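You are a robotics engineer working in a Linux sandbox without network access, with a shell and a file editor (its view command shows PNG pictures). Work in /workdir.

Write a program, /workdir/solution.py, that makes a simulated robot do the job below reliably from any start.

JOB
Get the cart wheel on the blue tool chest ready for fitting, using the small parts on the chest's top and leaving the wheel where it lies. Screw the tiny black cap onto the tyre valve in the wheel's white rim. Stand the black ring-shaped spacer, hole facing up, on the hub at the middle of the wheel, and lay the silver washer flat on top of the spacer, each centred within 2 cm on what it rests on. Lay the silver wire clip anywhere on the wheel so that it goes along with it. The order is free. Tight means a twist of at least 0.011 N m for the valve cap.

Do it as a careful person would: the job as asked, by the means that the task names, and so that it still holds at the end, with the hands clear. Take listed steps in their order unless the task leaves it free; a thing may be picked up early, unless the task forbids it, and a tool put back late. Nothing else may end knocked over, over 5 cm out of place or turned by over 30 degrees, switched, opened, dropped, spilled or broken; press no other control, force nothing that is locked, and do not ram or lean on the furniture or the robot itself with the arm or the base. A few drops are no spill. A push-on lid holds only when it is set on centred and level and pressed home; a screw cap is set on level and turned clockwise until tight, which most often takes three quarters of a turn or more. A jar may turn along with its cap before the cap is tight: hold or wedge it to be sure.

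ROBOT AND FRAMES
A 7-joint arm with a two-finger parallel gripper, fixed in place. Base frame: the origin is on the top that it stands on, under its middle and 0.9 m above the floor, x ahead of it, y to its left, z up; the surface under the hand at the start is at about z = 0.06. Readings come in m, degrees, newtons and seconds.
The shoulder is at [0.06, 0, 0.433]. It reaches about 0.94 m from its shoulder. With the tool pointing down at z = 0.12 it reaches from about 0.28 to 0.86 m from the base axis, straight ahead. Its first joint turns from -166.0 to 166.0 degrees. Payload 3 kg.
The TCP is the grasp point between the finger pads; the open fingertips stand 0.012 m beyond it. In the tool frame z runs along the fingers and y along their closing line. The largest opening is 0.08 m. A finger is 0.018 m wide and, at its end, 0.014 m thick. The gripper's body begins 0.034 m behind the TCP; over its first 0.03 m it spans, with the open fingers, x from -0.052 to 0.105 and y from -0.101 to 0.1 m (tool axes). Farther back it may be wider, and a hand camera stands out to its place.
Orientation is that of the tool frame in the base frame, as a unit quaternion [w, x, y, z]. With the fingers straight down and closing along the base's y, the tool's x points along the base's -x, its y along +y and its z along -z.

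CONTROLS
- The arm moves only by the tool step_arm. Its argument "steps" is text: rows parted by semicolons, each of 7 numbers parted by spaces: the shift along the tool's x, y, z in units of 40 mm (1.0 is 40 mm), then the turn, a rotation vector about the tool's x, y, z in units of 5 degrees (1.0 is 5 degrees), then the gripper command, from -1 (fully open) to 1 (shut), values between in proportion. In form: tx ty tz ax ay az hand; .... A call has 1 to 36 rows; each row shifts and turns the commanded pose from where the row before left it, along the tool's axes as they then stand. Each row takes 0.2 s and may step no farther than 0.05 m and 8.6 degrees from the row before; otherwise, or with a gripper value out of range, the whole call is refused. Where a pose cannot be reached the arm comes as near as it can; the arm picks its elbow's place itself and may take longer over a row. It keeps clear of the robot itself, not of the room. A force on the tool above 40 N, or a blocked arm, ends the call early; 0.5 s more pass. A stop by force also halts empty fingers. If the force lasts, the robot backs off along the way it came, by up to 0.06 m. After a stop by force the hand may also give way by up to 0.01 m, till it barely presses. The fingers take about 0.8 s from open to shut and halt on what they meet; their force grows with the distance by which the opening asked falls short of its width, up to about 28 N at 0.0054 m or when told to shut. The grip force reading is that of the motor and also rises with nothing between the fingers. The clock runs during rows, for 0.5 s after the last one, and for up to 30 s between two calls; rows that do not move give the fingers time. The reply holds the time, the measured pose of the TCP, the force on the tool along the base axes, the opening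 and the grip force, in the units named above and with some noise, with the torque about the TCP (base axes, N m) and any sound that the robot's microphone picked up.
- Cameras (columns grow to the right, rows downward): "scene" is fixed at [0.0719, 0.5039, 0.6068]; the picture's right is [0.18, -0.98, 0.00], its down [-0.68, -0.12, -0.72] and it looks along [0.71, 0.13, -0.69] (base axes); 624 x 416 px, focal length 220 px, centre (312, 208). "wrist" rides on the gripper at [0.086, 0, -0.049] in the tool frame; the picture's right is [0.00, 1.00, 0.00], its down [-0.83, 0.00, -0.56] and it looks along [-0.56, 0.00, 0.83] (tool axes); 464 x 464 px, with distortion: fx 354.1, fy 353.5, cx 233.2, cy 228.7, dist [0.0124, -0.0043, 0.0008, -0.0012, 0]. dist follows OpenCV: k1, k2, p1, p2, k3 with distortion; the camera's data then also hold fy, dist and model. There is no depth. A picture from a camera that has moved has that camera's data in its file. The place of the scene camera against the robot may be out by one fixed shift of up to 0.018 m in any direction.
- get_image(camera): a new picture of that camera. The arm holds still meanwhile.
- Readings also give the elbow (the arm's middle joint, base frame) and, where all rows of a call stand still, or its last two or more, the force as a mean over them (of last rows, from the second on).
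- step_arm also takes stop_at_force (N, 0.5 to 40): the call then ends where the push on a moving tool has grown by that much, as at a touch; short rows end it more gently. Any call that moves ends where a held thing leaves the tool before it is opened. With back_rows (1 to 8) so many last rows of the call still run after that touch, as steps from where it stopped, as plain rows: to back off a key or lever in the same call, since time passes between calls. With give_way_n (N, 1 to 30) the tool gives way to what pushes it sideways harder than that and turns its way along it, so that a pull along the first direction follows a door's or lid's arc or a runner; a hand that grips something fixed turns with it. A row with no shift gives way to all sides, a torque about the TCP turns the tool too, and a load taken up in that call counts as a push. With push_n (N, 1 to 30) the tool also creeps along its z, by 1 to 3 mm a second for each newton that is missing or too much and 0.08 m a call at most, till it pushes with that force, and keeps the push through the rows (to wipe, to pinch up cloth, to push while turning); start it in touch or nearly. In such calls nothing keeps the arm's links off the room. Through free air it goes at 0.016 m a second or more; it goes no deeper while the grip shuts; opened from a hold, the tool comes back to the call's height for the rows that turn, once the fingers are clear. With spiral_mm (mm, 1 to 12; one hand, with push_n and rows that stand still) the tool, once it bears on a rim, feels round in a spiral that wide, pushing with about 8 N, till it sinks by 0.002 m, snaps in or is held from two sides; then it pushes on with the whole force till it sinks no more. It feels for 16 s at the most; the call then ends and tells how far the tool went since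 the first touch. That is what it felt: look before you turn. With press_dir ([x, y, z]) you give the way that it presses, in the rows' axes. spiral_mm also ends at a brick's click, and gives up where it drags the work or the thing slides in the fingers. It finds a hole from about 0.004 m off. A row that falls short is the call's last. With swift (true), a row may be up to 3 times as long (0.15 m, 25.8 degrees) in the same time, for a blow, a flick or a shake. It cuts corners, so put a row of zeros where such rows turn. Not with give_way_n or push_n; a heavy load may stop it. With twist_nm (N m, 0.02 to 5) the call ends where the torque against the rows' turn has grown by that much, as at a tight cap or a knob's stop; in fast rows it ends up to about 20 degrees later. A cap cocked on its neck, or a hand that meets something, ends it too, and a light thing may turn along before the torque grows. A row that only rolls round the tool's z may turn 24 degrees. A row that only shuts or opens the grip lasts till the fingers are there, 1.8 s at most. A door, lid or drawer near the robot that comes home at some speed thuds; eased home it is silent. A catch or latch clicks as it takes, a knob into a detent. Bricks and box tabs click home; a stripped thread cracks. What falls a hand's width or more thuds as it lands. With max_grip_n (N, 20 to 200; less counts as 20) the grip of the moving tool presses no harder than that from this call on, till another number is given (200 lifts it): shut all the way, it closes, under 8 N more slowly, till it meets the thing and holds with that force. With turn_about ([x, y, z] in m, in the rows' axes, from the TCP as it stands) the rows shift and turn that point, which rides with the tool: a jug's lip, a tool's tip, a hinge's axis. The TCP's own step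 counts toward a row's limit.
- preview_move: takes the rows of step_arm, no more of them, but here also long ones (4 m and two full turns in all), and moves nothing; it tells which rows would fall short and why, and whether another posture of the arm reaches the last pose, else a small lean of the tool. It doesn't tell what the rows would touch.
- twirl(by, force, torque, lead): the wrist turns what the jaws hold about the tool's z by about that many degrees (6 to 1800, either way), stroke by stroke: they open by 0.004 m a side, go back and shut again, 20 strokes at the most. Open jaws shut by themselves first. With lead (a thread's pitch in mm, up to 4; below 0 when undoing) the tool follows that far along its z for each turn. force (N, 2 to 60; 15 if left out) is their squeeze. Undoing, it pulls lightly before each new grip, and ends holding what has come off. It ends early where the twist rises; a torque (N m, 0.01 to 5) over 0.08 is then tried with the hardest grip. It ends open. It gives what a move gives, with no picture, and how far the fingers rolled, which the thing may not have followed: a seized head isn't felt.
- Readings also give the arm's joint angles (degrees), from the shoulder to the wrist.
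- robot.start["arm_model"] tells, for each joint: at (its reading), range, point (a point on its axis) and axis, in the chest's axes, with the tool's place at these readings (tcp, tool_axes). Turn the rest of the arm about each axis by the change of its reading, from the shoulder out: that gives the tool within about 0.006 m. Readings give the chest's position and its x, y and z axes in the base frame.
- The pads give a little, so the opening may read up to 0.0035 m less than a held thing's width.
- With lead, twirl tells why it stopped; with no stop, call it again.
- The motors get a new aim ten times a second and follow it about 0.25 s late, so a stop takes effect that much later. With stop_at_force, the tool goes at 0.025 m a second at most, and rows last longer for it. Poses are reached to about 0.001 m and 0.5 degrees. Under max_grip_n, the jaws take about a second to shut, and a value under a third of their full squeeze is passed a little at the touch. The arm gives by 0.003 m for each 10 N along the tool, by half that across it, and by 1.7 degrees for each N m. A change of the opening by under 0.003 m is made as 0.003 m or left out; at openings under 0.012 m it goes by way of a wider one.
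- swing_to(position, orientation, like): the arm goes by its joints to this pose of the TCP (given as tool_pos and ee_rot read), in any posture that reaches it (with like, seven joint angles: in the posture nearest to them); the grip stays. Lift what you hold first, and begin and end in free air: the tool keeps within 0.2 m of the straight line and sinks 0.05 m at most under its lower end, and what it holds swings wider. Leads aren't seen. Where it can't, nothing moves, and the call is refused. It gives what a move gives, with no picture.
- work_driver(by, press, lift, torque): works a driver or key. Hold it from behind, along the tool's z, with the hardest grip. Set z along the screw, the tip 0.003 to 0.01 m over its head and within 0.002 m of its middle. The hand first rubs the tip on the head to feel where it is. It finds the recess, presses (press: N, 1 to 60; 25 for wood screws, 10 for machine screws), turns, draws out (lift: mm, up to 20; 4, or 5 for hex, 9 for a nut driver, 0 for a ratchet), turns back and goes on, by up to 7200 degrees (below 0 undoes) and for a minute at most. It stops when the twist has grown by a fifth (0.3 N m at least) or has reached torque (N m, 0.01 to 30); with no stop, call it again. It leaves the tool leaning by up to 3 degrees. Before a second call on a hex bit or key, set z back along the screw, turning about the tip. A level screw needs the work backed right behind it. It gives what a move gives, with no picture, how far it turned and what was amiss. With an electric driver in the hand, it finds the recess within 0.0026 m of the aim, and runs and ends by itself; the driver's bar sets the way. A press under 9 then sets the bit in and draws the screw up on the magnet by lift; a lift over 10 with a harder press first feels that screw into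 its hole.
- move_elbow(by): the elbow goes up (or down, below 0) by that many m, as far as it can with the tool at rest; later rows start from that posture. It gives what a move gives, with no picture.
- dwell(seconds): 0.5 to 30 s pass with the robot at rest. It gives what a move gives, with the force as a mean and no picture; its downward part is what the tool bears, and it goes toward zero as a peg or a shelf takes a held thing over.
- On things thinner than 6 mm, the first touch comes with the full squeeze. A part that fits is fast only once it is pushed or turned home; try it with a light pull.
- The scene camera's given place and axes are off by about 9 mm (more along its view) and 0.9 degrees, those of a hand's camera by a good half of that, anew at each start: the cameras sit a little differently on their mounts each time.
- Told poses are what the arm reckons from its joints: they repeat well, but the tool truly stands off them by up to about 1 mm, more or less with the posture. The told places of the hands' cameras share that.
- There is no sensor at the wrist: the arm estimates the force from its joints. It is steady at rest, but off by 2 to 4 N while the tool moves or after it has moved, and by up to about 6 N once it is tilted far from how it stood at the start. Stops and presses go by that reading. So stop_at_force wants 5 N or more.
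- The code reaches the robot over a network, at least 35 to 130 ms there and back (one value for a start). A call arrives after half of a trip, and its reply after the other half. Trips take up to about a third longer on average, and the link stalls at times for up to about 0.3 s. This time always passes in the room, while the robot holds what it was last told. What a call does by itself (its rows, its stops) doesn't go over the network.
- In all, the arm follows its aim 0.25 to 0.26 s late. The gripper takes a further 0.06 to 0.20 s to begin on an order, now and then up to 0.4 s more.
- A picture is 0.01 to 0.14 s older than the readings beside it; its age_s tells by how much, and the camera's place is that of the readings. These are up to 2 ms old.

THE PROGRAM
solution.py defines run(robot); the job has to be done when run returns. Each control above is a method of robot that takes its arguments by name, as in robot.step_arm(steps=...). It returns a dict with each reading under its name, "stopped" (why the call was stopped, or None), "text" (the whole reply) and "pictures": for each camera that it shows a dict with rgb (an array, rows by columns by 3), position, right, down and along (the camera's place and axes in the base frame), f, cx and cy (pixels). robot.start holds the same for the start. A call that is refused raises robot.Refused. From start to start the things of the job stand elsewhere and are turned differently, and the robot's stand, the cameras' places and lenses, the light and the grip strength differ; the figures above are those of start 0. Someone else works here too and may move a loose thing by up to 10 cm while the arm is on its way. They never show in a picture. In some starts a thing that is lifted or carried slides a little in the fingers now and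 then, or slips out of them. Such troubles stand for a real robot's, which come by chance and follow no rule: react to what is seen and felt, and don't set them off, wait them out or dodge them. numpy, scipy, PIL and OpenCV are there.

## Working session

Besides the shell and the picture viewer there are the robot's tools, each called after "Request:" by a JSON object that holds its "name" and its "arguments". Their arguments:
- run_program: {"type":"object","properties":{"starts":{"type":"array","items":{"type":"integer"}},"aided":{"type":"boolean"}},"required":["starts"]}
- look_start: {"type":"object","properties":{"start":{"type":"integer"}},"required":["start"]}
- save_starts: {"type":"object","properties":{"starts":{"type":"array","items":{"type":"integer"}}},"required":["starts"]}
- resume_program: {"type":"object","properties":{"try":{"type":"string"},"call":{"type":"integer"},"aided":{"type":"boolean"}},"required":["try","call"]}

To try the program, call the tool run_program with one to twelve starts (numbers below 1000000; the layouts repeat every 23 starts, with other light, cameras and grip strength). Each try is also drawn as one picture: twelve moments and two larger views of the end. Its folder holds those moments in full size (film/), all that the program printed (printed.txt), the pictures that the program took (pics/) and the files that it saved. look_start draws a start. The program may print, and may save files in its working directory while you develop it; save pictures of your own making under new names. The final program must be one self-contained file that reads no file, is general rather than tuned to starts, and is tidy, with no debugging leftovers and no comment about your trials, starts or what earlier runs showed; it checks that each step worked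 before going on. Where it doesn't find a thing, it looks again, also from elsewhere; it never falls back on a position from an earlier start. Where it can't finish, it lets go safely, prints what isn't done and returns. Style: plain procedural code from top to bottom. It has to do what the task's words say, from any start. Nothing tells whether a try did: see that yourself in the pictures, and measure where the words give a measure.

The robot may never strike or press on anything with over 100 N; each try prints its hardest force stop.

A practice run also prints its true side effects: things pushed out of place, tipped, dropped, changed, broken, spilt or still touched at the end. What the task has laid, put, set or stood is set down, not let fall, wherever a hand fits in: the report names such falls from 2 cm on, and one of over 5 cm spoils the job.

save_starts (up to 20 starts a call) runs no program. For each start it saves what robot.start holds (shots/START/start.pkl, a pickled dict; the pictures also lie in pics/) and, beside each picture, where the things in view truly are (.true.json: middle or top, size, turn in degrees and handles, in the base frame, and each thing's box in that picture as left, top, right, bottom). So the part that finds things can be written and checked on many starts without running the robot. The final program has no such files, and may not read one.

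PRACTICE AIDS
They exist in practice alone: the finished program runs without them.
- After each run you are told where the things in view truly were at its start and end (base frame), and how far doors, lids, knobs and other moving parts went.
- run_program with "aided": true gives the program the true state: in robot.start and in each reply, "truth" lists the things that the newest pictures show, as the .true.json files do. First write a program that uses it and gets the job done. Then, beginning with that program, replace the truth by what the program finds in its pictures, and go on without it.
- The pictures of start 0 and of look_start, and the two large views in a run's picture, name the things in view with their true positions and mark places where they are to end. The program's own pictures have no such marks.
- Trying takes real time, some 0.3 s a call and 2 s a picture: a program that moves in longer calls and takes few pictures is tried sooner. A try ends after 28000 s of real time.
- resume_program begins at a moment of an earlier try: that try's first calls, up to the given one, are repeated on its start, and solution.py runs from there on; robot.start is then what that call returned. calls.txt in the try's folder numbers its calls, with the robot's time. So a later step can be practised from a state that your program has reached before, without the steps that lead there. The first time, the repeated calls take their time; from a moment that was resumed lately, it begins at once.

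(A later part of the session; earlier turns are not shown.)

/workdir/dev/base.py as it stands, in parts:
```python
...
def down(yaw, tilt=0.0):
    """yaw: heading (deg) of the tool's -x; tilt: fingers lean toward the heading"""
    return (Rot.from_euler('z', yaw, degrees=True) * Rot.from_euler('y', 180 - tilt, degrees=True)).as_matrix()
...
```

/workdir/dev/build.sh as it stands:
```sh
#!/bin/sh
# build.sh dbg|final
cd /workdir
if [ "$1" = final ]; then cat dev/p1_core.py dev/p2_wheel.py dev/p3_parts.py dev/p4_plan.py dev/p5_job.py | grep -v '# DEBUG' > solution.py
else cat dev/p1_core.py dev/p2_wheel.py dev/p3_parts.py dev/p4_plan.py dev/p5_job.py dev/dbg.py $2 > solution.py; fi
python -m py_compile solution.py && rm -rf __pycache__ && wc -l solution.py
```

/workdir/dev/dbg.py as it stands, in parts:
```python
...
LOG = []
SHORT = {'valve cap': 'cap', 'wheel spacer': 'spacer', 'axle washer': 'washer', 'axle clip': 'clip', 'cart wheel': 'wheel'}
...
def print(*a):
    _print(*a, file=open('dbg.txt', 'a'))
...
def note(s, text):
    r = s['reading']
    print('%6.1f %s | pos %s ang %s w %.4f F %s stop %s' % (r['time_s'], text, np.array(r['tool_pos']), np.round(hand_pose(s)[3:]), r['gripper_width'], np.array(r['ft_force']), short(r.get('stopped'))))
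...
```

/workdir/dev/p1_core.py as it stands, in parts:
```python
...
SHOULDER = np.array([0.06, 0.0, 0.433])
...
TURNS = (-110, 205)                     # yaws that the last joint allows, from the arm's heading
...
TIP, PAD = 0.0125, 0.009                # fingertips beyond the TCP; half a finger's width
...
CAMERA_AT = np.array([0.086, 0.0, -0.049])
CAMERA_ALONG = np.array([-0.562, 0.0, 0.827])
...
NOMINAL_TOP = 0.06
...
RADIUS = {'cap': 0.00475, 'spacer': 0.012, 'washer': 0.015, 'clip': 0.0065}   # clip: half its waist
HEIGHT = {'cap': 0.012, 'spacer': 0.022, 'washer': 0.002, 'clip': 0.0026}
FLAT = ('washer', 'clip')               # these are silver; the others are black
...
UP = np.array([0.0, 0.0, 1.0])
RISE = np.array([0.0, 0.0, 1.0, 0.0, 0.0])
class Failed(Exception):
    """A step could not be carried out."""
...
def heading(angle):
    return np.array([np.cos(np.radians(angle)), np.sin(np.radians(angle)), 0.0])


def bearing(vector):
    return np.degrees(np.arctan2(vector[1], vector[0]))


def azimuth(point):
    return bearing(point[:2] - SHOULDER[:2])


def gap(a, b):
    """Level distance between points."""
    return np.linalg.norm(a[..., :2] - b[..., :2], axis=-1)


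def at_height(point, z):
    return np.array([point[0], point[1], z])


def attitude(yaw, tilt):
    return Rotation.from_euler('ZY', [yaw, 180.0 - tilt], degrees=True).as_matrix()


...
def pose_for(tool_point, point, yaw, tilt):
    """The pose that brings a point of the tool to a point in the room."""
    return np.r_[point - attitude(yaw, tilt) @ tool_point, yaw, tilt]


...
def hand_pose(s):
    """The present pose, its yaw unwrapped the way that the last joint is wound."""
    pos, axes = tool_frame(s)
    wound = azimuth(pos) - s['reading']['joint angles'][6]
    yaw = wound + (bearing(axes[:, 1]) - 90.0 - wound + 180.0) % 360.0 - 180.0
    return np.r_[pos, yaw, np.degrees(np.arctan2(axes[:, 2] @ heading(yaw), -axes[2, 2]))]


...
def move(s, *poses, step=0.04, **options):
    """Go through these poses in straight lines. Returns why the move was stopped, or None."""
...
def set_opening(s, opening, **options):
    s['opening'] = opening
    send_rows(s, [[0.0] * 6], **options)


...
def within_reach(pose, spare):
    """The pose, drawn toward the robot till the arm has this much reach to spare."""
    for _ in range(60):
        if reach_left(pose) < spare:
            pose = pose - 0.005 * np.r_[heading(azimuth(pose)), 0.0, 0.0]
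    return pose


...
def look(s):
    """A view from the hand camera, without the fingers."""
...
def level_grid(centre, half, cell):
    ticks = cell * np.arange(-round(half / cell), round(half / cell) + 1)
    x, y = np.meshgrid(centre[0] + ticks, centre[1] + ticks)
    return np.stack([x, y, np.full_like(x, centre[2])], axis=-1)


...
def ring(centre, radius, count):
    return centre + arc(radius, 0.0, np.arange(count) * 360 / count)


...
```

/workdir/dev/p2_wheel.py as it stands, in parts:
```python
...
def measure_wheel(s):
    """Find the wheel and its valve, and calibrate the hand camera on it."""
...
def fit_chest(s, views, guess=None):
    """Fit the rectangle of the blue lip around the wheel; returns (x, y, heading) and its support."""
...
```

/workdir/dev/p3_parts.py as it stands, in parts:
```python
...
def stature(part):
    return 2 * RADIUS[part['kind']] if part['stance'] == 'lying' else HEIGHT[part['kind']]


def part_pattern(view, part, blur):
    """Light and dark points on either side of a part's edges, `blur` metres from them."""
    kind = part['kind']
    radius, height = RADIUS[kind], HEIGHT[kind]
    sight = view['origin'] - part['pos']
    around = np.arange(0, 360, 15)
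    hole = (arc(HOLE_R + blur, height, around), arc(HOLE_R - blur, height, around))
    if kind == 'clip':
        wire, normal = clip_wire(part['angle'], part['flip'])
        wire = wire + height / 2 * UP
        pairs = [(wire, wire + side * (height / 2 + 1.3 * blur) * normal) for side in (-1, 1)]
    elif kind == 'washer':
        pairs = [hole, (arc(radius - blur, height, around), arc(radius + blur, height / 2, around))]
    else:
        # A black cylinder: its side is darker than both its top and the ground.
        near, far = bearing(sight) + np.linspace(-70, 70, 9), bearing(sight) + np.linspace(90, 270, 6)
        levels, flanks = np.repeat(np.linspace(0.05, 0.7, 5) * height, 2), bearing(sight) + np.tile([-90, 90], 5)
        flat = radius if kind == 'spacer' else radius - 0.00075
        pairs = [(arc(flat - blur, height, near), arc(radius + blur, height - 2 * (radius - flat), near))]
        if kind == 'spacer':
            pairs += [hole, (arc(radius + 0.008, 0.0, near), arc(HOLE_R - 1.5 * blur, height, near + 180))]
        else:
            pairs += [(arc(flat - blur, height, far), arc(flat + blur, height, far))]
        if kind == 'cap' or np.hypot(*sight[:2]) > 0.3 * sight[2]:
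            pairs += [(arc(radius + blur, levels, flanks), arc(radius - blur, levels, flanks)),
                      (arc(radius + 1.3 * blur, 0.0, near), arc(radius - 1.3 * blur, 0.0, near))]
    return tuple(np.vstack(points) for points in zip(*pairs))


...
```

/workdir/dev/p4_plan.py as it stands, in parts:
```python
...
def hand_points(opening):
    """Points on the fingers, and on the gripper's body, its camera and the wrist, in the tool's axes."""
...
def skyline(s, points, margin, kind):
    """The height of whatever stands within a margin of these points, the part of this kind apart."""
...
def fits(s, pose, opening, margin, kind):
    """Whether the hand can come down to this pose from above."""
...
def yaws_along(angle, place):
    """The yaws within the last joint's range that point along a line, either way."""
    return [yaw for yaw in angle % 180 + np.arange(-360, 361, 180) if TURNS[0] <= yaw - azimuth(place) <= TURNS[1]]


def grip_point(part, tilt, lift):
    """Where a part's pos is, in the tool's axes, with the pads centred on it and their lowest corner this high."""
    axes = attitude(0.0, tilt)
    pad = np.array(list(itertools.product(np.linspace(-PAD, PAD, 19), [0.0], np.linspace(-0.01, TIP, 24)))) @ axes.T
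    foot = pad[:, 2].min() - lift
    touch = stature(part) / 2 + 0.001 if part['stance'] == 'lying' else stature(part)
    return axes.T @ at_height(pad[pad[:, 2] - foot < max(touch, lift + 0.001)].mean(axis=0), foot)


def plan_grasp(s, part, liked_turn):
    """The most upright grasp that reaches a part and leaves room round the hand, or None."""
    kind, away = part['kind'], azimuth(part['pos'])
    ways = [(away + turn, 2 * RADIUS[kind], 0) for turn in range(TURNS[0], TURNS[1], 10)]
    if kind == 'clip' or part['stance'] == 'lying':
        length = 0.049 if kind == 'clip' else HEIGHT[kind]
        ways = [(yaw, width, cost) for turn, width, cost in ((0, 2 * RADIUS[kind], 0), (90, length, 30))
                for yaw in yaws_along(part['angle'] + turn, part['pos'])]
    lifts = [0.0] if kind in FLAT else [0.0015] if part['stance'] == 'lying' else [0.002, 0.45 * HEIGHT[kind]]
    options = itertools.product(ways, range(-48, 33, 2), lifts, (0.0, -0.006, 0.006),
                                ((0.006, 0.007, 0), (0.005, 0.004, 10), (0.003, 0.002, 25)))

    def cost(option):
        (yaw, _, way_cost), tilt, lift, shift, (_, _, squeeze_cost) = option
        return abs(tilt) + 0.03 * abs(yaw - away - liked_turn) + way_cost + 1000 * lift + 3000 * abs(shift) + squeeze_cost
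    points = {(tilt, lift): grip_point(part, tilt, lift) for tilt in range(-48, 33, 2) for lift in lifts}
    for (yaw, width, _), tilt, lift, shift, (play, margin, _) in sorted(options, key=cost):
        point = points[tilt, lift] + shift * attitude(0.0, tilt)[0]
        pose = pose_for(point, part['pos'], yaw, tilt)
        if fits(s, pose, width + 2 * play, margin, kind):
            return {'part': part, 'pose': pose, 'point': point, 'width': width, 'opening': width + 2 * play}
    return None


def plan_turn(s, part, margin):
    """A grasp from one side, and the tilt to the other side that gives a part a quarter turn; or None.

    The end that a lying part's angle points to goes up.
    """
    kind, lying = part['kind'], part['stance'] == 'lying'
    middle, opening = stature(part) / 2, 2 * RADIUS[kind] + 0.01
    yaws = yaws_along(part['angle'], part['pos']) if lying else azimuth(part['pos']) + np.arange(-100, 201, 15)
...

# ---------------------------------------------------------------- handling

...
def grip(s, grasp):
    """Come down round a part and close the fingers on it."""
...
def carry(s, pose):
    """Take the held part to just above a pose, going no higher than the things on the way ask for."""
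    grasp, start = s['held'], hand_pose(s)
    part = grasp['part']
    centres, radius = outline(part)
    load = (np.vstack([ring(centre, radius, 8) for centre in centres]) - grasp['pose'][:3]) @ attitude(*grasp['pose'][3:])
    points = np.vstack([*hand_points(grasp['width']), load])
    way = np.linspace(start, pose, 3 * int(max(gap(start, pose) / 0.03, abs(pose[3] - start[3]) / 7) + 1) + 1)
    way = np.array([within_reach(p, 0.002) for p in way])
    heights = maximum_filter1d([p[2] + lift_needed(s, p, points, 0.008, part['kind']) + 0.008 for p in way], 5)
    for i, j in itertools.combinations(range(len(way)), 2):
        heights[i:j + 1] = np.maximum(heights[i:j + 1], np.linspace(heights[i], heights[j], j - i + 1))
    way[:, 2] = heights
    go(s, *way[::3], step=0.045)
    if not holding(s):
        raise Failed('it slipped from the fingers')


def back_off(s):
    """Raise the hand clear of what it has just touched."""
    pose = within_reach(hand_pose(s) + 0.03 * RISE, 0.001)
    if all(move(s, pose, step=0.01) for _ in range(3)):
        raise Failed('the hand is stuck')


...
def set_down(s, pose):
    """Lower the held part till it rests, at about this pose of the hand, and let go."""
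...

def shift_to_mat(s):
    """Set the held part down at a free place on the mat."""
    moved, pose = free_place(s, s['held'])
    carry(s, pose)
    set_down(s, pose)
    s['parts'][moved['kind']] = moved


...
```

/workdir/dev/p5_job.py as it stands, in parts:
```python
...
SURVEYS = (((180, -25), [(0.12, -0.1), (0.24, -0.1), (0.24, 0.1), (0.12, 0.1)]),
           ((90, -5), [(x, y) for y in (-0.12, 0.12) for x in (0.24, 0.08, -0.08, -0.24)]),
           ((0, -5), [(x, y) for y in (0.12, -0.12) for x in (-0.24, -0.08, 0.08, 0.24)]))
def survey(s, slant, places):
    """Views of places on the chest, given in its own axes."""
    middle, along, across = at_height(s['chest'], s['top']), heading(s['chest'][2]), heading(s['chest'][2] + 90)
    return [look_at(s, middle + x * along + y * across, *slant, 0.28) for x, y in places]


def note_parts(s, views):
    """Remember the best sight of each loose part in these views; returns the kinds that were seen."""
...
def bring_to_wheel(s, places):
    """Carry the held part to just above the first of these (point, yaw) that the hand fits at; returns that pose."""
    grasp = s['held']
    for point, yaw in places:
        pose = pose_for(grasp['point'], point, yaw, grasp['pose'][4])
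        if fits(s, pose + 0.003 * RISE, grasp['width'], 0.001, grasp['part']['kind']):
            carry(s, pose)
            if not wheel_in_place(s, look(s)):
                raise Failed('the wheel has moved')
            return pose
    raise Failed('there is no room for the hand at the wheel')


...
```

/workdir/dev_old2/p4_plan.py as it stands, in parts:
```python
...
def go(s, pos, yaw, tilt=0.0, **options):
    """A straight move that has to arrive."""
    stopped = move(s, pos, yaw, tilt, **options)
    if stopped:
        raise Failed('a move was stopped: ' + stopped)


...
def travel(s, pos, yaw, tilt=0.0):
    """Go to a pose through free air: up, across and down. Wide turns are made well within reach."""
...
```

```bash
cd /workdir; python - <<'EOF'
p='dev/p4_plan.py'; t=open(p).read()
a=t.index("def grip_point("); b=t.index("# ---------------------------------------------------------------- handling")
t=t[:a]+'''def grip_point(part, tilt, lift):
    """Where a part's middle is, in the tool's axes, with the pads centred on it and their lowest corner this high."""
    axes = attitude(0.0, tilt)
    pad = np.array(list(itertools.product(np.linspace(-PAD, PAD, 19), [0.0], np.linspace(-0.01, TIP, 24)))) @ axes.T
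    foot = pad[:, 2].min() - lift
    touch = stature(part) / 2 + 0.001 if part['stance'] == 'lying' else stature(part)
    return axes.T @ at_height(pad[pad[:, 2] - foot < max(touch, lift + 0.001)].mean(axis=0), foot + stature(part) / 2)


def plan_grasp(s, part, liked_turn=180):
    """The most upright grasp that reaches a part and leaves room round the hand, or None."""
    kind, away = part['kind'], azimuth(part['pos'])
    ways = [(away + turn, 2 * RADIUS[kind], 0) for turn in range(TURNS[0], TURNS[1], 10)]
    if kind == 'clip' or part['stance'] == 'lying':
        length = 0.049 if kind == 'clip' else HEIGHT[kind]
        ways = [(yaw, width, cost) for turn, width, cost in ((0, 2 * RADIUS[kind], 0), (90, length, 30))
                for yaw in yaws_along(part['angle'] + turn, part['pos'])]
    lifts = [0.0] if kind in FLAT else [0.0015] if part['stance'] == 'lying' else [0.002, 0.45 * HEIGHT[kind]]
    options = itertools.product(ways, range(-48, 33, 2), lifts, (0.0, -0.006, 0.006),
                                ((0.006, 0.007, 0), (0.005, 0.004, 10), (0.003, 0.002, 25)))

    def cost(option):
        (yaw, _, way_cost), tilt, lift, shift, (_, _, squeeze_cost) = option
        return abs(tilt) + 0.03 * abs(yaw - away - liked_turn) + way_cost + 1000 * lift + 3000 * abs(shift) + squeeze_cost
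    points = {(tilt, lift): grip_point(part, tilt, lift) for tilt in range(-48, 33, 2) for lift in lifts}
    for (yaw, width, _), tilt, lift, shift, (play, margin, _) in sorted(options, key=cost):
        point = points[tilt, lift] + shift * attitude(0.0, tilt)[0]
        pose = pose_for(point, middle(part), yaw, tilt)
        if fits(s, pose, width + 2 * play, margin, kind):
            return {'part': part, 'pose': pose, 'point': point, 'width': width, 'opening': width + 2 * play, 'swing': 0}
    return None


def plan_turn(s, part, margin=0.004):
    """A slanting grasp, and the swing of the hand that then tips a part over by a quarter turn; or None.

    The angle of a lying cap points to its closed end, which has to go up.
    """
    kind, lying = part['kind'], part['stance'] == 'lying'
    yaws = yaws_along(part['angle'], part['pos']) if lying else azimuth(part['pos']) + np.arange(-100, 201, 15)
    for (tilt, swing), yaw in itertools.product(((-48, 76), (30, -78), (-42, 70), (24, -72), (-36, 66), (18, -66)), yaws):
        lean = np.sin(np.radians(tilt))
        aside = np.sign(lean) * max(PAD - (stature(part) / 2 - 0.001) / abs(lean), 0.0)
        point = np.array([aside, 0.0, TIP - 0.004 * (kind == 'spacer')])
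        pose, opening = pose_for(point, middle(part), yaw, tilt), 2 * RADIUS[kind] + 0.01
        wrong_way = kind == 'cap' and lying and swing * heading(yaw) @ heading(part['angle']) < 0
        if not wrong_way and fits(s, pose, opening, margin, kind):
            return {'part': part, 'pose': pose, 'point': point, 'width': 2 * RADIUS[kind], 'opening': opening, 'swing': swing}
    return None


def free_place(s, grasp):
    """A clear place on the mat for a held part: how it will rest there, and the hand's pose that sets it down.

    A part that has yet to be tipped over gets a place and a heading that allow it.
    """
    part, (yaw, tilt), swing = grasp['part'], grasp['pose'][3:], grasp['swing']
    if swing:
        part = dict(part, stance='upright' if part['stance'] == 'lying' else 'lying', angle=yaw + 180 * (swing < 0))
    places = level_grid(at_height(s['chest'], s['top']), 0.4, 0.02).reshape(-1, 3)
    places = places[(gap(places, SHOULDER) > 0.4) & (gap(places, SHOULDER) < 0.78)]
    for room in (0.06, 0.035):
        clear = places[skyline(s, places, room, part['kind']) < s['top'] + 0.001]
        for turn, place in sorted(itertools.product(range(-180, 181, 30), clear),
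                                  key=lambda option: abs(option[0]) + 1000 * gap(option[1], part['pos'])):
            moved = dict(part, pos=place, angle=part['angle'] + turn)
            pose = pose_for(grasp['point'], middle(moved), yaw + turn, tilt + swing)
            if fits(s, pose + 0.003 * RISE, grasp['opening'], 0.008, part['kind']) and (
                    part['stance'] == 'upright' or plan_turn(s, moved, 0.012)):
                return moved, pose
    raise Failed('there is no free place for it on the chest')


'''+t[b:]
a=t.index("def shift_to_mat(")
t=t[:a]+'''def move_on_mat(s, grasp):
    """Pick a part up and set it down at a free place, tipped over if the grasp has a swing."""
    moved, pose = free_place(s, grasp)
    grip(s, grasp)
    carry(s, pose)
    set_down(s, pose)
    s['parts'][moved['kind']] = moved
'''
t=t.replace("""    load = (np.vstack([ring(centre, radius, 8) for centre in centres]) - grasp['pose'][:3]) @ attitude(*grasp['pose'][3:])
    points = np.vstack([*hand_points(grasp['width']), load])
    way = np.linspace(start, pose, 3 * int(max(gap(start, pose) / 0.03, abs(pose[3] - start[3]) / 7) + 1) + 1)
""","""    load = np.vstack([ring(centre + z * UP, radius, 8) for centre in centres for z in (0.0, stature(part))])
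    points = np.vstack([*hand_points(grasp['width']), (load - grasp['pose'][:3]) @ attitude(*grasp['pose'][3:])])
    way = np.linspace(start, pose, 3 * int(max(gap(start, pose) / 0.03, np.linalg.norm((pose - start)[3:]) / 7) + 1) + 1)
""")
open(p,'w').write(t)
p='dev/p3_parts.py'; t=open(p).read()
t=t.replace("def part_pattern(","""def middle(part):
    return part['pos'] + stature(part) / 2 * UP


def part_pattern(""")
open(p,'w').write(t)
p='dev/p5_job.py'; t=open(p).read()
t=t.replace("pose = pose_for(grasp['point'], point, yaw, grasp['pose'][4])","pose = pose_for(grasp['point'], middle(dict(grasp['part'], pos=point)), yaw, grasp['pose'][4])")
open(p,'w').write(t)
EOF
cat > dev/x3.py <<'EOF'


def true_part(s, kind):
    for t in LOG[-1]['truth']:
        if SHORT.get(t['name']) == kind:
            stance = 'upright' if kind in FLAT or t['tilt'] < 40 else 'inverted' if t['tilt'] > 140 else 'lying'
            if kind == 'spacer' and stance == 'inverted': stance = 'upright'
            part = dict(kind=kind, stance=stance, angle=t['yaw'] + 90, flip=1, score=1, pos=np.array(t['centre']))
            z = t['centre'][2] - stature(part) / 2
            part['pos'][2] = s['top'] if abs(z - s['top']) < 0.003 else s['top'] + 0.047 if abs(z - s['top'] - 0.047) < 0.003 else z
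            return part


def shots(s, point, tag, poses=((180, -5, 0.2), (90, -5, 0.2), (0, -5, 0.2), (-60, -30, 0.2))):
    for turn, tilt, d in poses:
        pose = pose_for(CAMERA_AT + d * CAMERA_ALONG, point, azimuth(point) + turn, tilt)
        s['opening'] = 0.06
        travel(s, within_reach(pose, 0.015))
        look(s, tag)


def locate(s, kind, near):
    old = s['parts'].get(kind)
    middle_, along, across = at_height(s['chest'], s['top']), heading(s['chest'][2]), heading(s['chest'][2] + 90)
    for p in [near, s['wheel'] + 0.06 * UP] + [middle_ + x * along + y * across for x in (0.24, 0.08, -0.08, -0.24) for y in (-0.14, 0.14)]:
        shots(s, p, 'seek', [(180, -25, 0.25)])
        part = true_part(s, kind)
        if part:
            if old and old['stance'] == 'lying' == part['stance'] and heading(old['angle']) @ heading(part['angle']) < 0: part['angle'] += 180
            s['parts'][kind] = part
            print('located', part)
            return part
    raise Failed('lost')


def recover(s, kind, near):
    for _ in range(7):
        part = locate(s, kind, near)
        shots(s, part['pos'], '%s %s' % (kind, part['stance']))
        on_mat = part['pos'][2] < s['top'] + 0.01
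        if part['stance'] == 'upright' and on_mat and plan_grasp(s, part): return
        grasp = part['stance'] != 'upright' and plan_turn(s, part) or plan_grasp(s, part)
        if not grasp: raise Failed('no grasp')
        print('grasp', grasp['pose'], grasp['swing'], grasp['point'], grasp['width'])
        try: move_on_mat(s, grasp)
        except Failed as e:
            note(s, 'FAILED %r' % e); s['held'] = None; s['opening'] = 0.04; back_off(s)
        near = s['parts'][kind]['pos']


def drop_at(s, kind, p):
    part = locate(s, kind, s['parts'][kind]['pos'])
    g = plan_grasp(s, part, 180)
    grip(s, g)
    tilt = g['pose'][4]
    yaw = azimuth(p) + (120 if abs(tilt) > 10 else float(np.clip(g['pose'][3] - azimuth(p), -60, 180)))
    carry(s, pose_for(g['point'], p + stature(part) / 2 * UP, yaw, tilt))
    pose = hand_pose(s); pose[2] = max(pose[2], p[2] + 0.015); pose[4] += rng.uniform(-25, 5) * (kind not in FLAT)
    s['opening'] = g['width'] + 0.012
    move(s, pose + np.r_[rng.uniform(-0.01, 0.01, 2), 0.01, 0, 0], step=0.006) if pose[2] - hand_pose(s)[2] < 0.01 else None
    s['held'] = None
    back_off(s)
    del s['parts'][kind]


def drop_at(s, kind, p):
    part = locate(s, kind, s['parts'][kind]['pos'])
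    g = plan_grasp(s, part, 180)
    grip(s, g)
    tilt = g['pose'][4]
    yaw = azimuth(p) + (120 if abs(tilt) > 10 else float(np.clip(g['pose'][3] - azimuth(p), -60, 180)))
    carry(s, pose_for(g['point'], p + stature(part) / 2 * UP, yaw, tilt))
    pose = hand_pose(s); pose[2] = max(pose[2] + 0.004, p[2] + 0.015); pose[4] += rng.uniform(-25, -5) * (kind not in FLAT) * np.sign(tilt + 10)
    go(s, pose)
    set_opening(s, g['width'] + 0.012)
    s['held'] = None
    back_off(s)
    del s['parts'][kind]


def _run(robot):
    global rng
    s = {'robot': robot, 'reading': robot.start, 'aim': None, 'opening': 0.08, 'mount': np.zeros(6),
         'top': NOMINAL_TOP, 'parts': {}, 'done': set(), 'held': None}
    views = measure_wheel(s)
    s['chest'] = fit_chest(s, [s['scene']] + views)[0]
    views = survey(s, *SURVEYS[0])
    s['chest'] = fit_chest(s, views, s['chest'])[0]
    note_parts(s, views)
    rng = np.random.default_rng(int(abs(s['mount'][0]) * 1e7))
    def trial(kind, radius, height):
        for _ in range(2):
            try:
                side = bearing(s['parts'][kind]['pos'] - s['wheel']) if radius > 0.16 else rng.uniform(0, 360)
                p = s['wheel'] + radius * heading(side) + height * UP
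                print('DROP', kind, radius)
                drop_at(s, kind, p)
                break
            except (Failed, KeyError, TypeError) as e:
                note(s, 'FAILED %r' % e); s['held'] = None; s['opening'] = 0.04; back_off(s)
        try: recover(s, kind, at_height(p, s['top'] + 0.06 * (radius < 0.16)))
        except (Failed, KeyError, TypeError, NameError) as e:
            note(s, 'GAVE UP %r' % e); s['held'] = None; s['opening'] = 0.04; back_off(s)
    for kind in ('cap', 'spacer'):
        trial(kind, 0.19, 0.07)
        trial(kind, rng.choice([0.035, 0.055, 0.07, 0.12]), 0.085)
    trial('washer', rng.choice([0.03, 0.055, 0.08, 0.1]), 0.1)
    trial('clip', rng.choice([0.09, 0.11, 0.15]), 0.09)
EOF
dev/build.sh dbg dev/x3.py
```

```text
1133 solution.py
```

Request:
{"name": "run_program", "arguments": {"starts": [25,28,31,33,35,37,43,45], "aided": true}}

```text
start 25: the program ran to its end; ended at 794 s after 404 calls; force stops 0; side effects: spacer tipped; axle clip was dropped, not set down; axle clip was let fall 7 cm into its place; picture: runs/020_start25/film.png
truly, at the start (base frame, m): cart wheel middle [0.438, 0.354, 0.103], turned 135.0 degrees; wheel spacer middle [0.523, 0.711, 0.071], turned 43.0 degrees; axle washer middle [0.677, 0.591, 0.061], turned 53.0 degrees; axle clip middle [0.671, 0.441, 0.061], turned 135.0 degrees; top tool chest drawer middle [0.432, 0.488, -0.03], slid to 0.0 (shut 0.0, open 0.375)
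truly, at the end (base frame, m): cart wheel middle [0.438, 0.352, 0.103], turned 135.0 degrees; wheel spacer middle [0.661, 0.356, 0.071], turned 89.0 degrees; axle washer middle [0.677, 0.591, 0.061], turned 53.0 degrees; axle clip middle [0.608, 0.382, 0.061], turned -3.0 degrees; top tool chest drawer middle [0.432, 0.488, -0.03], slid to 0.0 (shut 0.0, open 0.375); second tool chest drawer middle [0.432, 0.488, -0.126], slid to 0.0 (shut 0.0, open 0.375)
truly, parts that move: top tool chest drawer slides from 0 (shut) to 375 (open) mm: 0 at the start, 0 to 0 on the way, 0 at the end; second tool chest drawer slides from 0 (shut) to 375 (open) mm: 0 at the start, 0 to 0 on the way, 0 at the end; third tool chest drawer slides from 0 (shut) to 375 (open) mm: 0 at the start, 0 to 0 on the way, 0 at the end; fourth tool chest drawer slides from 0 (shut) to 375 (open) mm: 0 at the start, 0 to 0 on the way, 0 at the end

start 28: the program ran to its end; ended at 629 s after 353 calls; force stops 0; side effects: spacer tipped; picture: runs/020_start28/film.png
truly, at the start (base frame, m): cart wheel middle [0.436, 0.327, 0.103], turned 140.0 degrees; wheel spacer middle [0.542, 0.548, 0.071], turned -33.0 degrees; axle washer middle [0.651, 0.561, 0.061], turned 41.0 degrees; axle clip middle [0.742, 0.441, 0.061], turned 135.0 degrees; top tool chest drawer middle [0.502, 0.488, -0.03], slid to 0.0 (shut 0.0, open 0.375); valve cap middle [0.544, 0.601, 0.066], turned 135.0 degrees
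truly, at the end (base frame, m): 
truly, parts that move: top tool chest drawer slides from 0 (shut) to 375 (open) mm: 0 at the start, 0 to 0 on the way, 0 at the end

start 31: the program ran to its end; ended at 395 s after 200 calls; force stops 0; side effects: valve cap tipped; spacer tipped; axle clip on the floor; axle clip was dropped, not set down; wheel spacer was let fall 4 cm into its place; picture: runs/020_start31/film.png
truly, at the start (base frame, m): cart wheel middle [0.452, 0.213, 0.103], turned 32.0 degrees; wheel spacer middle [0.611, 0.516, 0.071], turned -64.0 degrees; axle washer middle [0.672, 0.436, 0.061], turned 68.0 degrees; axle clip middle [0.707, 0.405, 0.061], turned 135.0 degrees
truly, at the end (base frame, m): cart wheel middle [0.452, 0.213, 0.103], turned 32.0 degrees; wheel spacer middle [0.477, 0.266, 0.118], turned -54.0 degrees; axle washer middle [0.436, 0.499, 0.061], turned 60.0 degrees; top tool chest drawer middle [0.467, 0.452, -0.03], slid to 0.0 (shut 0.0, open 0.375)
truly, parts that move: top tool chest drawer slides from 0 (shut) to 375 (open) mm: 0 at the start, 0 to 0 on the way, 0 at the end; second tool chest drawer slides from 0 (shut) to 375 (open) mm: 0 at the start, 0 to 0 on the way, 0 at the end; third tool chest drawer slides from 0 (shut) to 375 (open) mm: 0 at the start, 0 to 0 on the way, 0 at the end; fourth tool chest drawer slides from 0 (shut) to 375 (open) mm: 0 at the start, 0 to 0 on the way, 0 at the end

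start 33: the program ran to its end; ended at 91 s after 57 calls; force stops 0; side effects: valve cap tipped; picture: runs/020_start33/film.png
truly, at the start (base frame, m): cart wheel middle [0.519, -0.082, 0.103], turned -2.0 degrees; wheel spacer middle [0.839, 0.033, 0.071], turned 166.0 degrees; valve cap middle [0.71, 0.04, 0.066], turned 90.0 degrees
truly, at the end (base frame, m): cart wheel middle [0.519, -0.082, 0.103], turned -2.0 degrees; wheel spacer middle [0.839, 0.033, 0.071], turned 166.0 degrees; top tool chest drawer middle [0.6, -0.01, -0.03], slid to 0.0 (shut 0.0, open 0.375)
truly, parts that move: top tool chest drawer slides from 0 (shut) to 375 (open) mm: 0 at the start, 0 to 0 on the way, 0 at the end; second tool chest drawer slides from 0 (shut) to 375 (open) mm: 0 at the start, 0 to 0 on the way, 0 at the end; third tool chest drawer slides from 0 (shut) to 375 (open) mm: 0 at the start, 0 to 0 on the way, 0 at the end; fourth tool chest drawer slides from 0 (shut) to 375 (open) mm: 0 at the start, 0 to 0 on the way, 0 at the end
EXCEPTION <run_path>.Failed: the hand is stuck

start 35: the program ran to its end; ended at 401 s after 195 calls; force stops 0; side effects: valve cap tipped; spacer tipped; picture: runs/020_start35/film.png
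truly, at the start (base frame, m): cart wheel middle [0.438, 0.354, 0.103], turned 135.0 degrees; wheel spacer middle [0.639, 0.596, 0.071], turned -168.0 degrees; axle washer middle [0.681, 0.523, 0.061], turned 23.0 degrees; axle clip middle [0.671, 0.441, 0.061], turned 135.0 degrees
truly, at the end (base frame, m): 
truly, parts that move: top tool chest drawer slides from 0 (shut) to 375 (open) mm: 0 at the start, 0 to 0 on the way, 0 at the end
EXCEPTION <run_path>.Failed: the hand is stuck

start 37: the program ran to its end; ended at 511 s after 271 calls; force stops 0; side effects: spacer tipped; picture: runs/020_start37/film.png
truly, at the start (base frame, m): cart wheel middle [0.279, -0.398, 0.103], turned 18.0 degrees; wheel spacer middle [0.616, -0.527, 0.071], turned -14.0 degrees; axle washer middle [0.472, -0.574, 0.061], turned 43.0 degrees; valve cap middle [0.601, -0.474, 0.066], turned 45.0 degrees; top tool chest drawer middle [0.488, -0.432, -0.03], slid to 0.0 (shut 0.0, open 0.375)
truly, at the end (base frame, m): 
truly, parts that move: top tool chest drawer slides from 0 (shut) to 375 (open) mm: 0 at the start, 0 to 0 on the way, 0 at the end
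EXCEPTION <run_path>.Failed: the hand is stuck

start 43: the program ran to its end; ended at 663 s after 331 calls; force stops 0; side effects: spacer tipped; wheel spacer was let fall 4 cm into its place; picture: runs/020_start43/film.png
truly, at the start (base frame, m): cart wheel middle [0.24, -0.425, 0.103], turned -126.0 degrees; wheel spacer middle [0.513, -0.597, 0.071], turned 157.0 degrees; axle washer middle [0.421, -0.565, 0.061], turned 125.0 degrees; axle clip middle [0.37, -0.672, 0.061], turned 45.0 degrees; top tool chest drawer middle [0.417, -0.432, -0.03], slid to 0.0 (shut 0.0, open 0.375); valve cap middle [0.53, -0.474, 0.066], turned 45.0 degrees
truly, at the end (base frame, m): cart wheel middle [0.24, -0.425, 0.103], turned -126.0 degrees; wheel spacer middle [0.191, -0.463, 0.121], turned -157.0 degrees; axle washer middle [0.421, -0.565, 0.061], turned 125.0 degrees; axle clip middle [0.37, -0.672, 0.061], turned 45.0 degrees; top tool chest drawer middle [0.417, -0.432, -0.03], slid to 0.0 (shut 0.0, open 0.375)
truly, parts that move: top tool chest drawer slides from 0 (shut) to 375 (open) mm: 0 at the start, 0 to 0 on the way, 0 at the end
EXCEPTION <run_path>.Failed: the hand is stuck

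start 45: the program ran to its end; ended at 467 s after 238 calls; force stops 0; side effects: none; picture: runs/020_start45/film.png
truly, at the start (base frame, m): cart wheel middle [0.474, 0.318, 0.103], turned 135.0 degrees; wheel spacer middle [0.697, 0.569, 0.071], turned -68.0 degrees; axle washer middle [0.684, 0.51, 0.061], turned 88.0 degrees; axle clip middle [0.707, 0.405, 0.061], turned 135.0 degrees
truly, at the end (base frame, m): cart wheel middle [0.474, 0.318, 0.103], turned 135.0 degrees; wheel spacer middle [0.536, 0.539, 0.071], turned 143.0 degrees; axle washer middle [0.698, 0.318, 0.061], turned 102.0 degrees; axle clip middle [0.487, 0.241, 0.133], turned 130.0 degrees; valve cap middle [0.457, 0.079, 0.066], turned -25.0 degrees; top tool chest drawer middle [0.467, 0.452, -0.03], slid to 0.0 (shut 0.0, open 0.375)
truly, parts that move: top tool chest drawer slides from 0 (shut) to 375 (open) mm: 0 at the start, 0 to 0 on the way, 0 at the end; second tool chest drawer slides from 0 (shut) to 375 (open) mm: 0 at the start, 0 to 0 on the way, 0 at the end; third tool chest drawer slides from 0 (shut) to 375 (open) mm: 0 at the start, 0 to 0 on the way, 0 at the end; fourth tool chest drawer slides from 0 (shut) to 375 (open) mm: 0 at the start, 0 to 0 on the way, 0 at the end
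```

```bash
cd /workdir; cat > viz/lg.sh <<'EOF'
#!/bin/sh
# lg.sh RUN start...   condensed log
r=$1; shift
for k in "$@"; do echo == $k; grep -v 'LOOK\|STOP row [0-9]*: touch\|^  File\|^    \S\|^ *[~^]*$' runs/${r}_start$k/dbg.txt | sed "s/'kind': //; s/'stance': //; s/'flip': 1, //; s/'score': 1, //; s/array//; s/ stop None//; s/ F \[[^]]*\]//; s/np.float64//g; s/\(touch -\?0\.[0-9]\{4\}\)[0-9e-]*/\1/" | cut -c1-150; done
EOF
chmod +x viz/lg.sh; viz/lg.sh 020 25 28 31 33
```

```text
== 25
DROP cap 0.19
located {'cap', 'upright', 'angle': 225.0, 'pos': ([0.474 , 0.601 , 0.0599])}
  42.1 gripped | pos [0.4739 0.6011 0.074 ] ang [235.   0.] w 0.0092
located {'cap', 'lying', 'angle': 162.0, 'pos': ([0.317 , 0.526 , 0.0599])}
grasp [  0.3207   0.5248   0.0767 162.     -42.    ] 0 [-0.011   0.      0.0064] 0.0095
  90.6 gripped | pos [0.32   0.5252 0.077 ] ang [162. -42.] w 0.0084
  95.8 touch 0.0002 | pos [0.4645 0.5918 0.077 ] ang [132. -42.] w 0.0084 stop row 5: touch
located {'cap', 'lying', 'angle': 132.0, 'pos': ([0.462 , 0.595 , 0.0599])}
grasp [  0.4581   0.5993   0.0762 132.     -42.    ] 70 [-0.0034  0.      0.0125] 0.0095
 128.3 gripped | pos [0.4582 0.5992 0.0765] ang [132. -42.] w 0.0095
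 135.1 touch 0.0016 | pos [0.4879 0.6479 0.077 ] ang [132.  28.] w 0.0092 stop row 5: touch
located {'cap', 'inverted', 'angle': 192.0, 'pos': ([0.483 , 0.654 , 0.0599])}
grasp [  0.4887   0.6487   0.076  -42.8943 -48.    ] 76 [-0.0023  0.      0.0125] 0.0095
 156.0 FAILED Failed('there is no free place for it on the chest') | pos [0.4755 0.5906 0.1745] ang [ -3. -30.] w 0.0596
located {'cap', 'inverted', 'angle': 192.0, 'pos': ([0.483 , 0.654 , 0.0599])}
grasp [  0.4887   0.6487   0.076  -42.8943 -48.    ] 76 [-0.0023  0.      0.0125] 0.0095
 181.1 FAILED Failed('there is no free place for it on the chest') | pos [0.4755 0.5914 0.1741] ang [ -3. -30.] w 0.0596
located {'cap', 'inverted', 'angle': 192.0, 'pos': ([0.483 , 0.654 , 0.0599])}
grasp [  0.4887   0.6487   0.076  -42.8943 -48.    ] 76 [-0.0023  0.      0.0125] 0.0095
 206.6 FAILED Failed('there is no free place for it on the chest') | pos [0.4753 0.5907 0.174 ] ang [ -3. -30.] w 0.0596
located {'cap', 'inverted', 'angle': 192.0, 'pos': ([0.483 , 0.654 , 0.0599])}
grasp [  0.4887   0.6487   0.076  -42.8943 -48.    ] 76 [-0.0023  0.      0.0125] 0.0095
 231.9 FAILED Failed('there is no free place for it on the chest') | pos [0.4753 0.5913 0.1748] ang [ -3. -30.] w 0.0596
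located {'cap', 'inverted', 'angle': 192.0, 'pos': ([0.483 , 0.654 , 0.0599])}
grasp [  0.4887   0.6487   0.076  -42.8943 -48.    ] 76 [-0.0023  0.      0.0125] 0.0095
 256.6 FAILED Failed('there is no free place for it on the chest') | pos [0.4756 0.5903 0.1735] ang [ -3. -30.] w 0.0596
DROP cap 0.035
located {'cap', 'inverted', 'angle': 192.0, 'pos': ([0.483 , 0.654 , 0.0599])}
 276.1 gripped | pos [0.4833 0.6531 0.0739] ang [237.   0.] w 0.0087
located {'cap', 'upright', 'angle': 254.0, 'pos': ([0.422 , 0.374 , 0.1069])}
grasp [  0.4173   0.3772   0.1254 145.9341   4.    ] 0 [0.0065 0.     0.0121] 0.0095
 311.3 gripped | pos [0.4163 0.3773 0.1249] ang [146.   4.] w 0.0000
 311.3 FAILED Failed('the fingers missed it') | pos [0.4163 0.3773 0.1249] ang [146.   4.] w 0.0000
located {'cap', 'upright', 'angle': 192.0, 'pos': ([0.429 , 0.374 , 0.1069])}
grasp [  0.4255   0.3789   0.1214 125.3856   0.    ] 0 [0.006  0.     0.0085] 0.0095
 344.1 gripped | pos [0.4246 0.379  0.1203] ang [125.   0.] w 0.0098
 351.6 touch -0.0015 | pos [0.4789 0.6203 0.0729] ang [125.   0.] w 0.0095 stop row 6: touch
located {'cap', 'upright', 'angle': 192.0, 'pos': ([0.483 , 0.615 , 0.0599])}
DROP spacer 0.19
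located {'spacer', 'upright', 'angle': 133.0, 'pos': ([0.523 , 0.711 , 0.0599])}
 390.9 gripped | pos [0.5222 0.709  0.084 ] ang [237. -24.] w 0.0227
located {'spacer', 'lying', 'angle': 53.0, 'pos': ([0.447 , 0.564 , 0.0599])}
grasp [  0.4518   0.5704   0.0765 233.      24.    ] 0 [-0.0054  0.      0.0074] 0.024
 430.8 gripped | pos [0.4523 0.5702 0.0775] ang [233.  24.] w 0.0218
 438.1 touch 0.0010 | pos [0.6698 0.3537 0.0775] ang [173.  24.] w 0.0216 stop row 6: touch
located {'spacer', 'lying', 'angle': -7.0, 'pos': ([0.661 , 0.356 , 0.0599])}
grasp [  0.6644   0.3556   0.0797 173.      24.    ] -72 [0.     0.     0.0085] 0.024
 471.3 gripped | pos [0.6636 0.3552 0.0786] ang [173.  24.] w 0.0218
 479.3 touch 0.0010 | pos [0.5167 0.5978 0.0777] ang [143. -48.] w 0.0216 stop row 5: touch
located {'spacer', 'upright', 'angle': 255.0, 'pos': ([0.52  , 0.596 , 0.0599])}
DROP spacer 0.055
located {'spacer', 'upright', 'angle': 255.0, 'pos': ([0.52  , 0.596 , 0.0599])}
 517.4 gripped | pos [0.5203 0.5961 0.0745] ang [213.   0.] w 0.0241
located {'spacer', 'lying', 'angle': 209.0, 'pos': ([0.414 , 0.332 , 0.1069])}
grasp [  0.414    0.332    0.1209 209.       0.    ] 0 [0.    0.    0.002] 0.024
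 554.1 gripped | pos [0.4139 0.3324 0.1205] ang [209.  -0.] w 0.0218
 561.5 touch -0.0008 | pos [0.662  0.3553 0.0731] ang [179.  -0.] w 0.0216 stop row 6: touch
located {'spacer', 'lying', 'angle': 179.0, 'pos': ([0.661 , 0.356 , 0.0599])}
grasp [  0.6645   0.3559   0.0797 179.      24.    ] -72 [0.     0.     0.0085] 0.024
 579.7 FAILED Failed('there is no free place for it on the chest') | pos [0.6916 0.338  0.1733] ang [-29. -30.] w 0.0596
located {'spacer', 'lying', 'angle': 179.0, 'pos': ([0.661 , 0.356 , 0.0599])}
grasp [  0.6645   0.3559   0.0797 179.      24.    ] -72 [0.     0.     0.0085] 0.024
 605.2 FAILED Failed('there is no free place for it on the chest') | pos [0.6915 0.3383 0.1734] ang [-29. -30.] w 0.0596
located {'spacer', 'lying', 'angle': 179.0, 'pos': ([0.661 , 0.356 , 0.0599])}
grasp [  0.6645   0.3559   0.0797 179.      24.    ] -72 [0.     0.     0.0085] 0.024
 629.1 FAILED Failed('there is no free place for it on the chest') | pos [0.6919 0.3384 0.1738] ang [-29. -30.] w 0.0596
located {'spacer', 'lying', 'angle': 179.0, 'pos': ([0.661 , 0.356 , 0.0599])}
grasp [  0.6645   0.3559   0.0797 179.      24.    ] -72 [0.     0.     0.0085] 0.024
 653.1 FAILED Failed('there is no free place for it on the chest') | pos [0.6922 0.3387 0.1739] ang [-30. -30.] w 0.0596
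located {'spacer', 'lying', 'angle': 179.0, 'pos': ([0.661 , 0.356 , 0.0599])}
grasp [  0.6645   0.3559   0.0797 179.      24.    ] -72 [0.     0.     0.0085] 0.024
 677.1 FAILED Failed('there is no free place for it on the chest') | pos [0.6923 0.3388 0.1734] ang [-30. -30.] w 0.0596
located {'spacer', 'lying', 'angle': 179.0, 'pos': ([0.661 , 0.356 , 0.0599])}
grasp [  0.6645   0.3559   0.0797 179.      24.    ] -72 [0.     0.     0.0085] 0.024
 701.0 FAILED Failed('there is no free place for it on the chest') | pos [0.6916 0.3379 0.1738] ang [-30. -30.] w 0.0596
DROP washer 0.03
located {'washer', 'upright', 'angle': 143.0, 'pos': ([0.677 , 0.591 , 0.0599])}
  720.5 step_arm STOP row 1: the arm was blocked {}
 720.5 FAILED Failed('a move was stopped in row 1: the arm was blocked') | pos [0.6767 0.5927 0.0788] ang [224. -32.] w 0.0417 stop row 1: the arm was
DROP washer 0.03
located {'washer', 'upright', 'angle': 143.0, 'pos': ([0.677 , 0.591 , 0.0599])}
 733.1 gripped | pos [0.6771 0.5912 0.0772] ang [224. -32.] w 0.0000
 733.1 FAILED Failed('the fingers missed it') | pos [0.6771 0.5912 0.0772] ang [224. -32.] w 0.0000
located {'washer', 'upright', 'angle': 143.0, 'pos': ([0.677 , 0.591 , 0.0599])}
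DROP clip 0.15
located {'clip', 'upright', 'angle': 225.0, 'pos': ([0.671 , 0.441 , 0.0599])}
 771.8 gripped | pos [0.6709 0.4407 0.0719] ang [225.   0.] w 0.0118
located {'clip', 'upright', 'angle': 87.0, 'pos': ([0.608 , 0.382 , 0.0599])}
 791.9 GAVE UP Failed('no grasp') | pos [0.6399 0.3664 0.1735] ang [-25. -30.] w 0.0596
== 28
DROP cap 0.19
located {'cap', 'upright', 'angle': 225.0, 'pos': ([0.544 , 0.601 , 0.0605])}
  45.3 gripped | pos [0.5442 0.6009 0.074 ] ang [231.  -0.] w 0.0096
located {'cap', 'inverted', 'angle': -32.0, 'pos': ([0.453 , 0.546 , 0.0605])}
grasp [  0.4495   0.5523   0.0768 119.2544 -42.    ] 70 [-0.0015  0.      0.0125] 0.0095
  79.1 gripped | pos [0.449  0.5528 0.0774] ang [119. -42.] w 0.0084
  89.2 touch 0.0020 | pos [0.7282 0.3616 0.0777] ang [-61.  28.] w 0.0084 stop row 4: touch
located {'cap', 'lying', 'angle': 299.0, 'pos': ([0.728 , 0.357 , 0.0605])}
grasp [  0.7308   0.3519   0.0768 -61.     -42.    ] 70 [-0.0034  0.      0.0125] 0.0095
 125.8 gripped | pos [0.7315 0.3515 0.0777] ang [-61. -42.] w 0.0084
 132.4 touch 0.0022 | pos [0.7277 0.3622 0.0782] ang [-61.  28.] w 0.0084 stop row 4: touch
located {'cap', 'upright', 'angle': 118.0, 'pos': ([0.731 , 0.357 , 0.0605])}
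DROP cap 0.035
located {'cap', 'upright', 'angle': 118.0, 'pos': ([0.731 , 0.357 , 0.0605])}
 177.4 gripped | pos [0.7308 0.3566 0.0746] ang [208.   0.] w 0.0084
located {'cap', 'upright', 'angle': 121.0, 'pos': ([0.41  , 0.345 , 0.1075])}
grasp [  0.4104   0.3446   0.1263 134.5878   6.    ] 0 [0.0008 0.     0.0128] 0.0095
 213.5 gripped | pos [0.4098 0.3452 0.1257] ang [135.   6.] w 0.0090
 220.7 touch -0.0010 | pos [0.6927 0.3154 0.0783] ang [135.   6.] w 0.0088 stop row 6: touch
located {'cap', 'upright', 'angle': 119.0, 'pos': ([0.693 , 0.315 , 0.0605])}
DROP spacer 0.19
located {'spacer', 'upright', 'angle': 57.0, 'pos': ([0.542 , 0.548 , 0.0605])}
 259.5 gripped | pos [0.5426 0.5482 0.0746] ang [229.  -0.] w 0.0236
located {'spacer', 'lying', 'angle': 50.0, 'pos': ([0.548 , 0.567 , 0.0605])}
grasp [  0.548    0.567    0.0745 230.       0.    ] 0 [0.    0.    0.002] 0.024
 297.4 gripped | pos [0.5487 0.5668 0.0739] ang [230.  -0.] w 0.0218
 303.6 touch -0.0006 | pos [0.5722 0.5751 0.0739] ang [200.  -0.] w 0.0216 stop row 6: touch
located {'spacer', 'lying', 'angle': 20.0, 'pos': ([0.572 , 0.575 , 0.0605])}
grasp [ 0.568   0.5735  0.0799 20.     30.    ] -78 [0.     0.     0.0085] 0.024
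 333.4 gripped | pos [0.5674 0.5732 0.0804] ang [20. 30.] w 0.0218
 341.5 touch 0.0031 | pos [0.6941 0.4487 0.0804] ang [-70. -48.] w 0.0216 stop row 3: touch
 382.8 GAVE UP Failed('lost') | pos [0.2931 0.3302 0.2258] ang [235. -25.] w 0.0596
DROP spacer 0.035
 415.7 FAILED Failed('lost') | pos [0.2934 0.3302 0.2267] ang [235. -25.] w 0.0596
DROP spacer 0.035
 449.9 FAILED Failed('lost') | pos [0.294  0.3305 0.2268] ang [235. -25.] w 0.0596
 480.7 GAVE UP Failed('lost') | pos [0.294 0.33  0.226] ang [234. -25.] w 0.0596
DROP washer 0.03
 514.1 FAILED Failed('lost') | pos [0.2937 0.3303 0.226 ] ang [234. -25.] w 0.0596
DROP washer 0.03
 547.0 FAILED Failed('lost') | pos [0.2938 0.3306 0.2263] ang [235. -25.] w 0.0596
 575.0 GAVE UP Failed('lost') | pos [0.2938 0.3302 0.2261] ang [235. -25.] w 0.0596
DROP clip 0.11
 606.9 FAILED Failed('lost') | pos [0.2935 0.3306 0.2263] ang [235. -25.] w 0.0596
DROP clip 0.11
 619.2 FAILED Failed('a move was out of reach, approached as far as the arm can') | pos [0.7223 0.4307 0.2381] ang [214. -25.] w 0.0596
 627.9 GAVE UP Failed('a move was out of reach, approached as far as the arm can') | pos [0.7228 0.4305 0.2388] ang [214. -25.] w 0.0596
== 31
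DROP cap 0.19
located {'cap', 'upright', 'angle': 225.0, 'pos': ([0.509 , 0.566 , 0.0599])}
  45.0 gripped | pos [0.5089 0.5661 0.0744] ang [232.   0.] w 0.0092
located {'cap', 'lying', 'angle': -37.0, 'pos': ([0.529 , 0.513 , 0.0599])}
grasp [  0.533    0.51     0.0763 143.      30.    ] -78 [0.0015 0.     0.0125] 0.0095
  80.6 gripped | pos [0.5338 0.5091 0.0774] ang [143.  30.] w 0.0078
  86.9 touch 0.0036 | pos [0.5285 0.5254 0.0768] ang [143. -48.] w 0.0070 stop row 3: touch
located {'cap', 'upright', 'angle': -9.0, 'pos': ([0.542 , 0.515 , 0.0599])}
DROP cap 0.055
located {'cap', 'upright', 'angle': -9.0, 'pos': ([0.542 , 0.515 , 0.0599])}
 126.2 gripped | pos [0.5421 0.5158 0.0746] ang [227.  -0.] w 0.0092
located {'cap', 'lying', 'angle': 69.0, 'pos': ([0.474 , 0.148 , 0.1069])}
 151.8 GAVE UP Failed('no grasp') | pos [0.5008 0.1257 0.2209] ang [-40. -30.] w 0.0599
DROP spacer 0.19
located {'spacer', 'upright', 'angle': 26.0, 'pos': ([0.611 , 0.516 , 0.0599])}
 173.7 gripped | pos [0.6106 0.5162 0.0744] ang [223.   0.] w 0.0229
located {'spacer', 'lying', 'angle': -78.0, 'pos': ([0.705 , 0.443 , 0.0599])}
grasp [  0.7059   0.4388   0.0793 102.      30.    ] -78 [0.     0.     0.0085] 0.024
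 209.7 gripped | pos [0.7068 0.4389 0.0799] ang [102.  30.] w 0.0218
 217.1 touch 0.0035 | pos [0.6153 0.3851 0.0802] ang [102. -48.] w 0.0215 stop row 4: touch
located {'spacer', 'upright', 'angle': -11.0, 'pos': ([0.616 , 0.381 , 0.0599])}
DROP spacer 0.07
located {'spacer', 'upright', 'angle': -11.0, 'pos': ([0.616 , 0.381 , 0.0599])}
 256.3 gripped | pos [0.6159 0.3812 0.0735] ang [214.   0.] w 0.0241
located {'spacer', 'lying', 'angle': 36.0, 'pos': ([0.477 , 0.266 , 0.1069])}
 279.3 GAVE UP Failed('no grasp') | pos [0.5086 0.2493 0.2207] ang [-27. -30.] w 0.0599
DROP washer 0.055
located {'washer', 'upright', 'angle': 158.0, 'pos': ([0.673 , 0.436 , 0.0599])}
 301.4 gripped | pos [0.673  0.4362 0.0722] ang [166.   0.] w 0.0281
located {'washer', 'upright', 'angle': 150.0, 'pos': ([0.395 , 0.216 , 0.1069])}
grasp [  0.4015   0.2152   0.1203 172.813   -6.    ] 0 [-0.0078  0.      0.0116] 0.03
 340.6 gripped | pos [0.4014 0.2154 0.1205] ang [173.  -6.] w 0.0266
 346.6 touch -9.977829195823018e-05 | pos [0.4427 0.498  0.0732] ang [173.  -6.] w 0.0266 stop row 4: touch
located {'washer', 'upright', 'angle': 150.0, 'pos': ([0.436 , 0.499 , 0.0599])}
DROP clip 0.15
located {'clip', 'upright', 'angle': 225.0, 'pos': ([0.707 , 0.405 , 0.0599])}
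 384.5 gripped | pos [0.7071 0.4048 0.0723] ang [225.   0.] w 0.0115
  391.7 step_arm STOP None {'heard': 'thud'}
  393.1 step_arm STOP None {'heard': 'thud'}
 394.2 GAVE UP Failed('a move was out of reach, approached as far as the arm can') | pos [0.324  0.1321 0.2175] ang [207.  -2.] w 0.0603
== 33
DROP cap 0.19
located {'cap', 'upright', 'angle': 180.0, 'pos': ([0.71 , 0.04 , 0.061])}
  46.1 gripped | pos [0.7109 0.0397 0.0747] ang [203.  -0.] w 0.0084
located {'cap', 'lying', 'angle': 187.0, 'pos': ([0.656, 0.03 , 0.061])}
  67.0 GAVE UP Failed('no grasp') | pos [ 0.6749 -0.0002  0.1749] ang [-57. -30.] w 0.0603
DROP cap 0.12
located {'cap', 'lying', 'angle': 187.0, 'pos': ([0.656, 0.03 , 0.061])}
  78.4 FAILED TypeError("'NoneType' object is not subscriptable") | pos [0.6387 0.0286 0.2266] ang [183. -25.] w 0.0603
DROP cap 0.12
located {'cap', 'lying', 'angle': 187.0, 'pos': ([0.656, 0.03 , 0.061])}
  82.3 FAILED TypeError("'NoneType' object is not subscriptable") | pos [0.6388 0.0295 0.2266] ang [183. -25.] w 0.0603
  88.3 GAVE UP Failed('a move was out of reach, approached as far as the arm can') | pos [ 0.3992 -0.0429  0.2861] ang [172. -25.] w 0.0603
Traceback (most recent call last):
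<run_path>.Failed: a move was out of reach, approached as far as the arm can
During handling of the above exception, another exception occurred:
Traceback (most recent call last):
<run_path>.Failed: the hand is stuck
```

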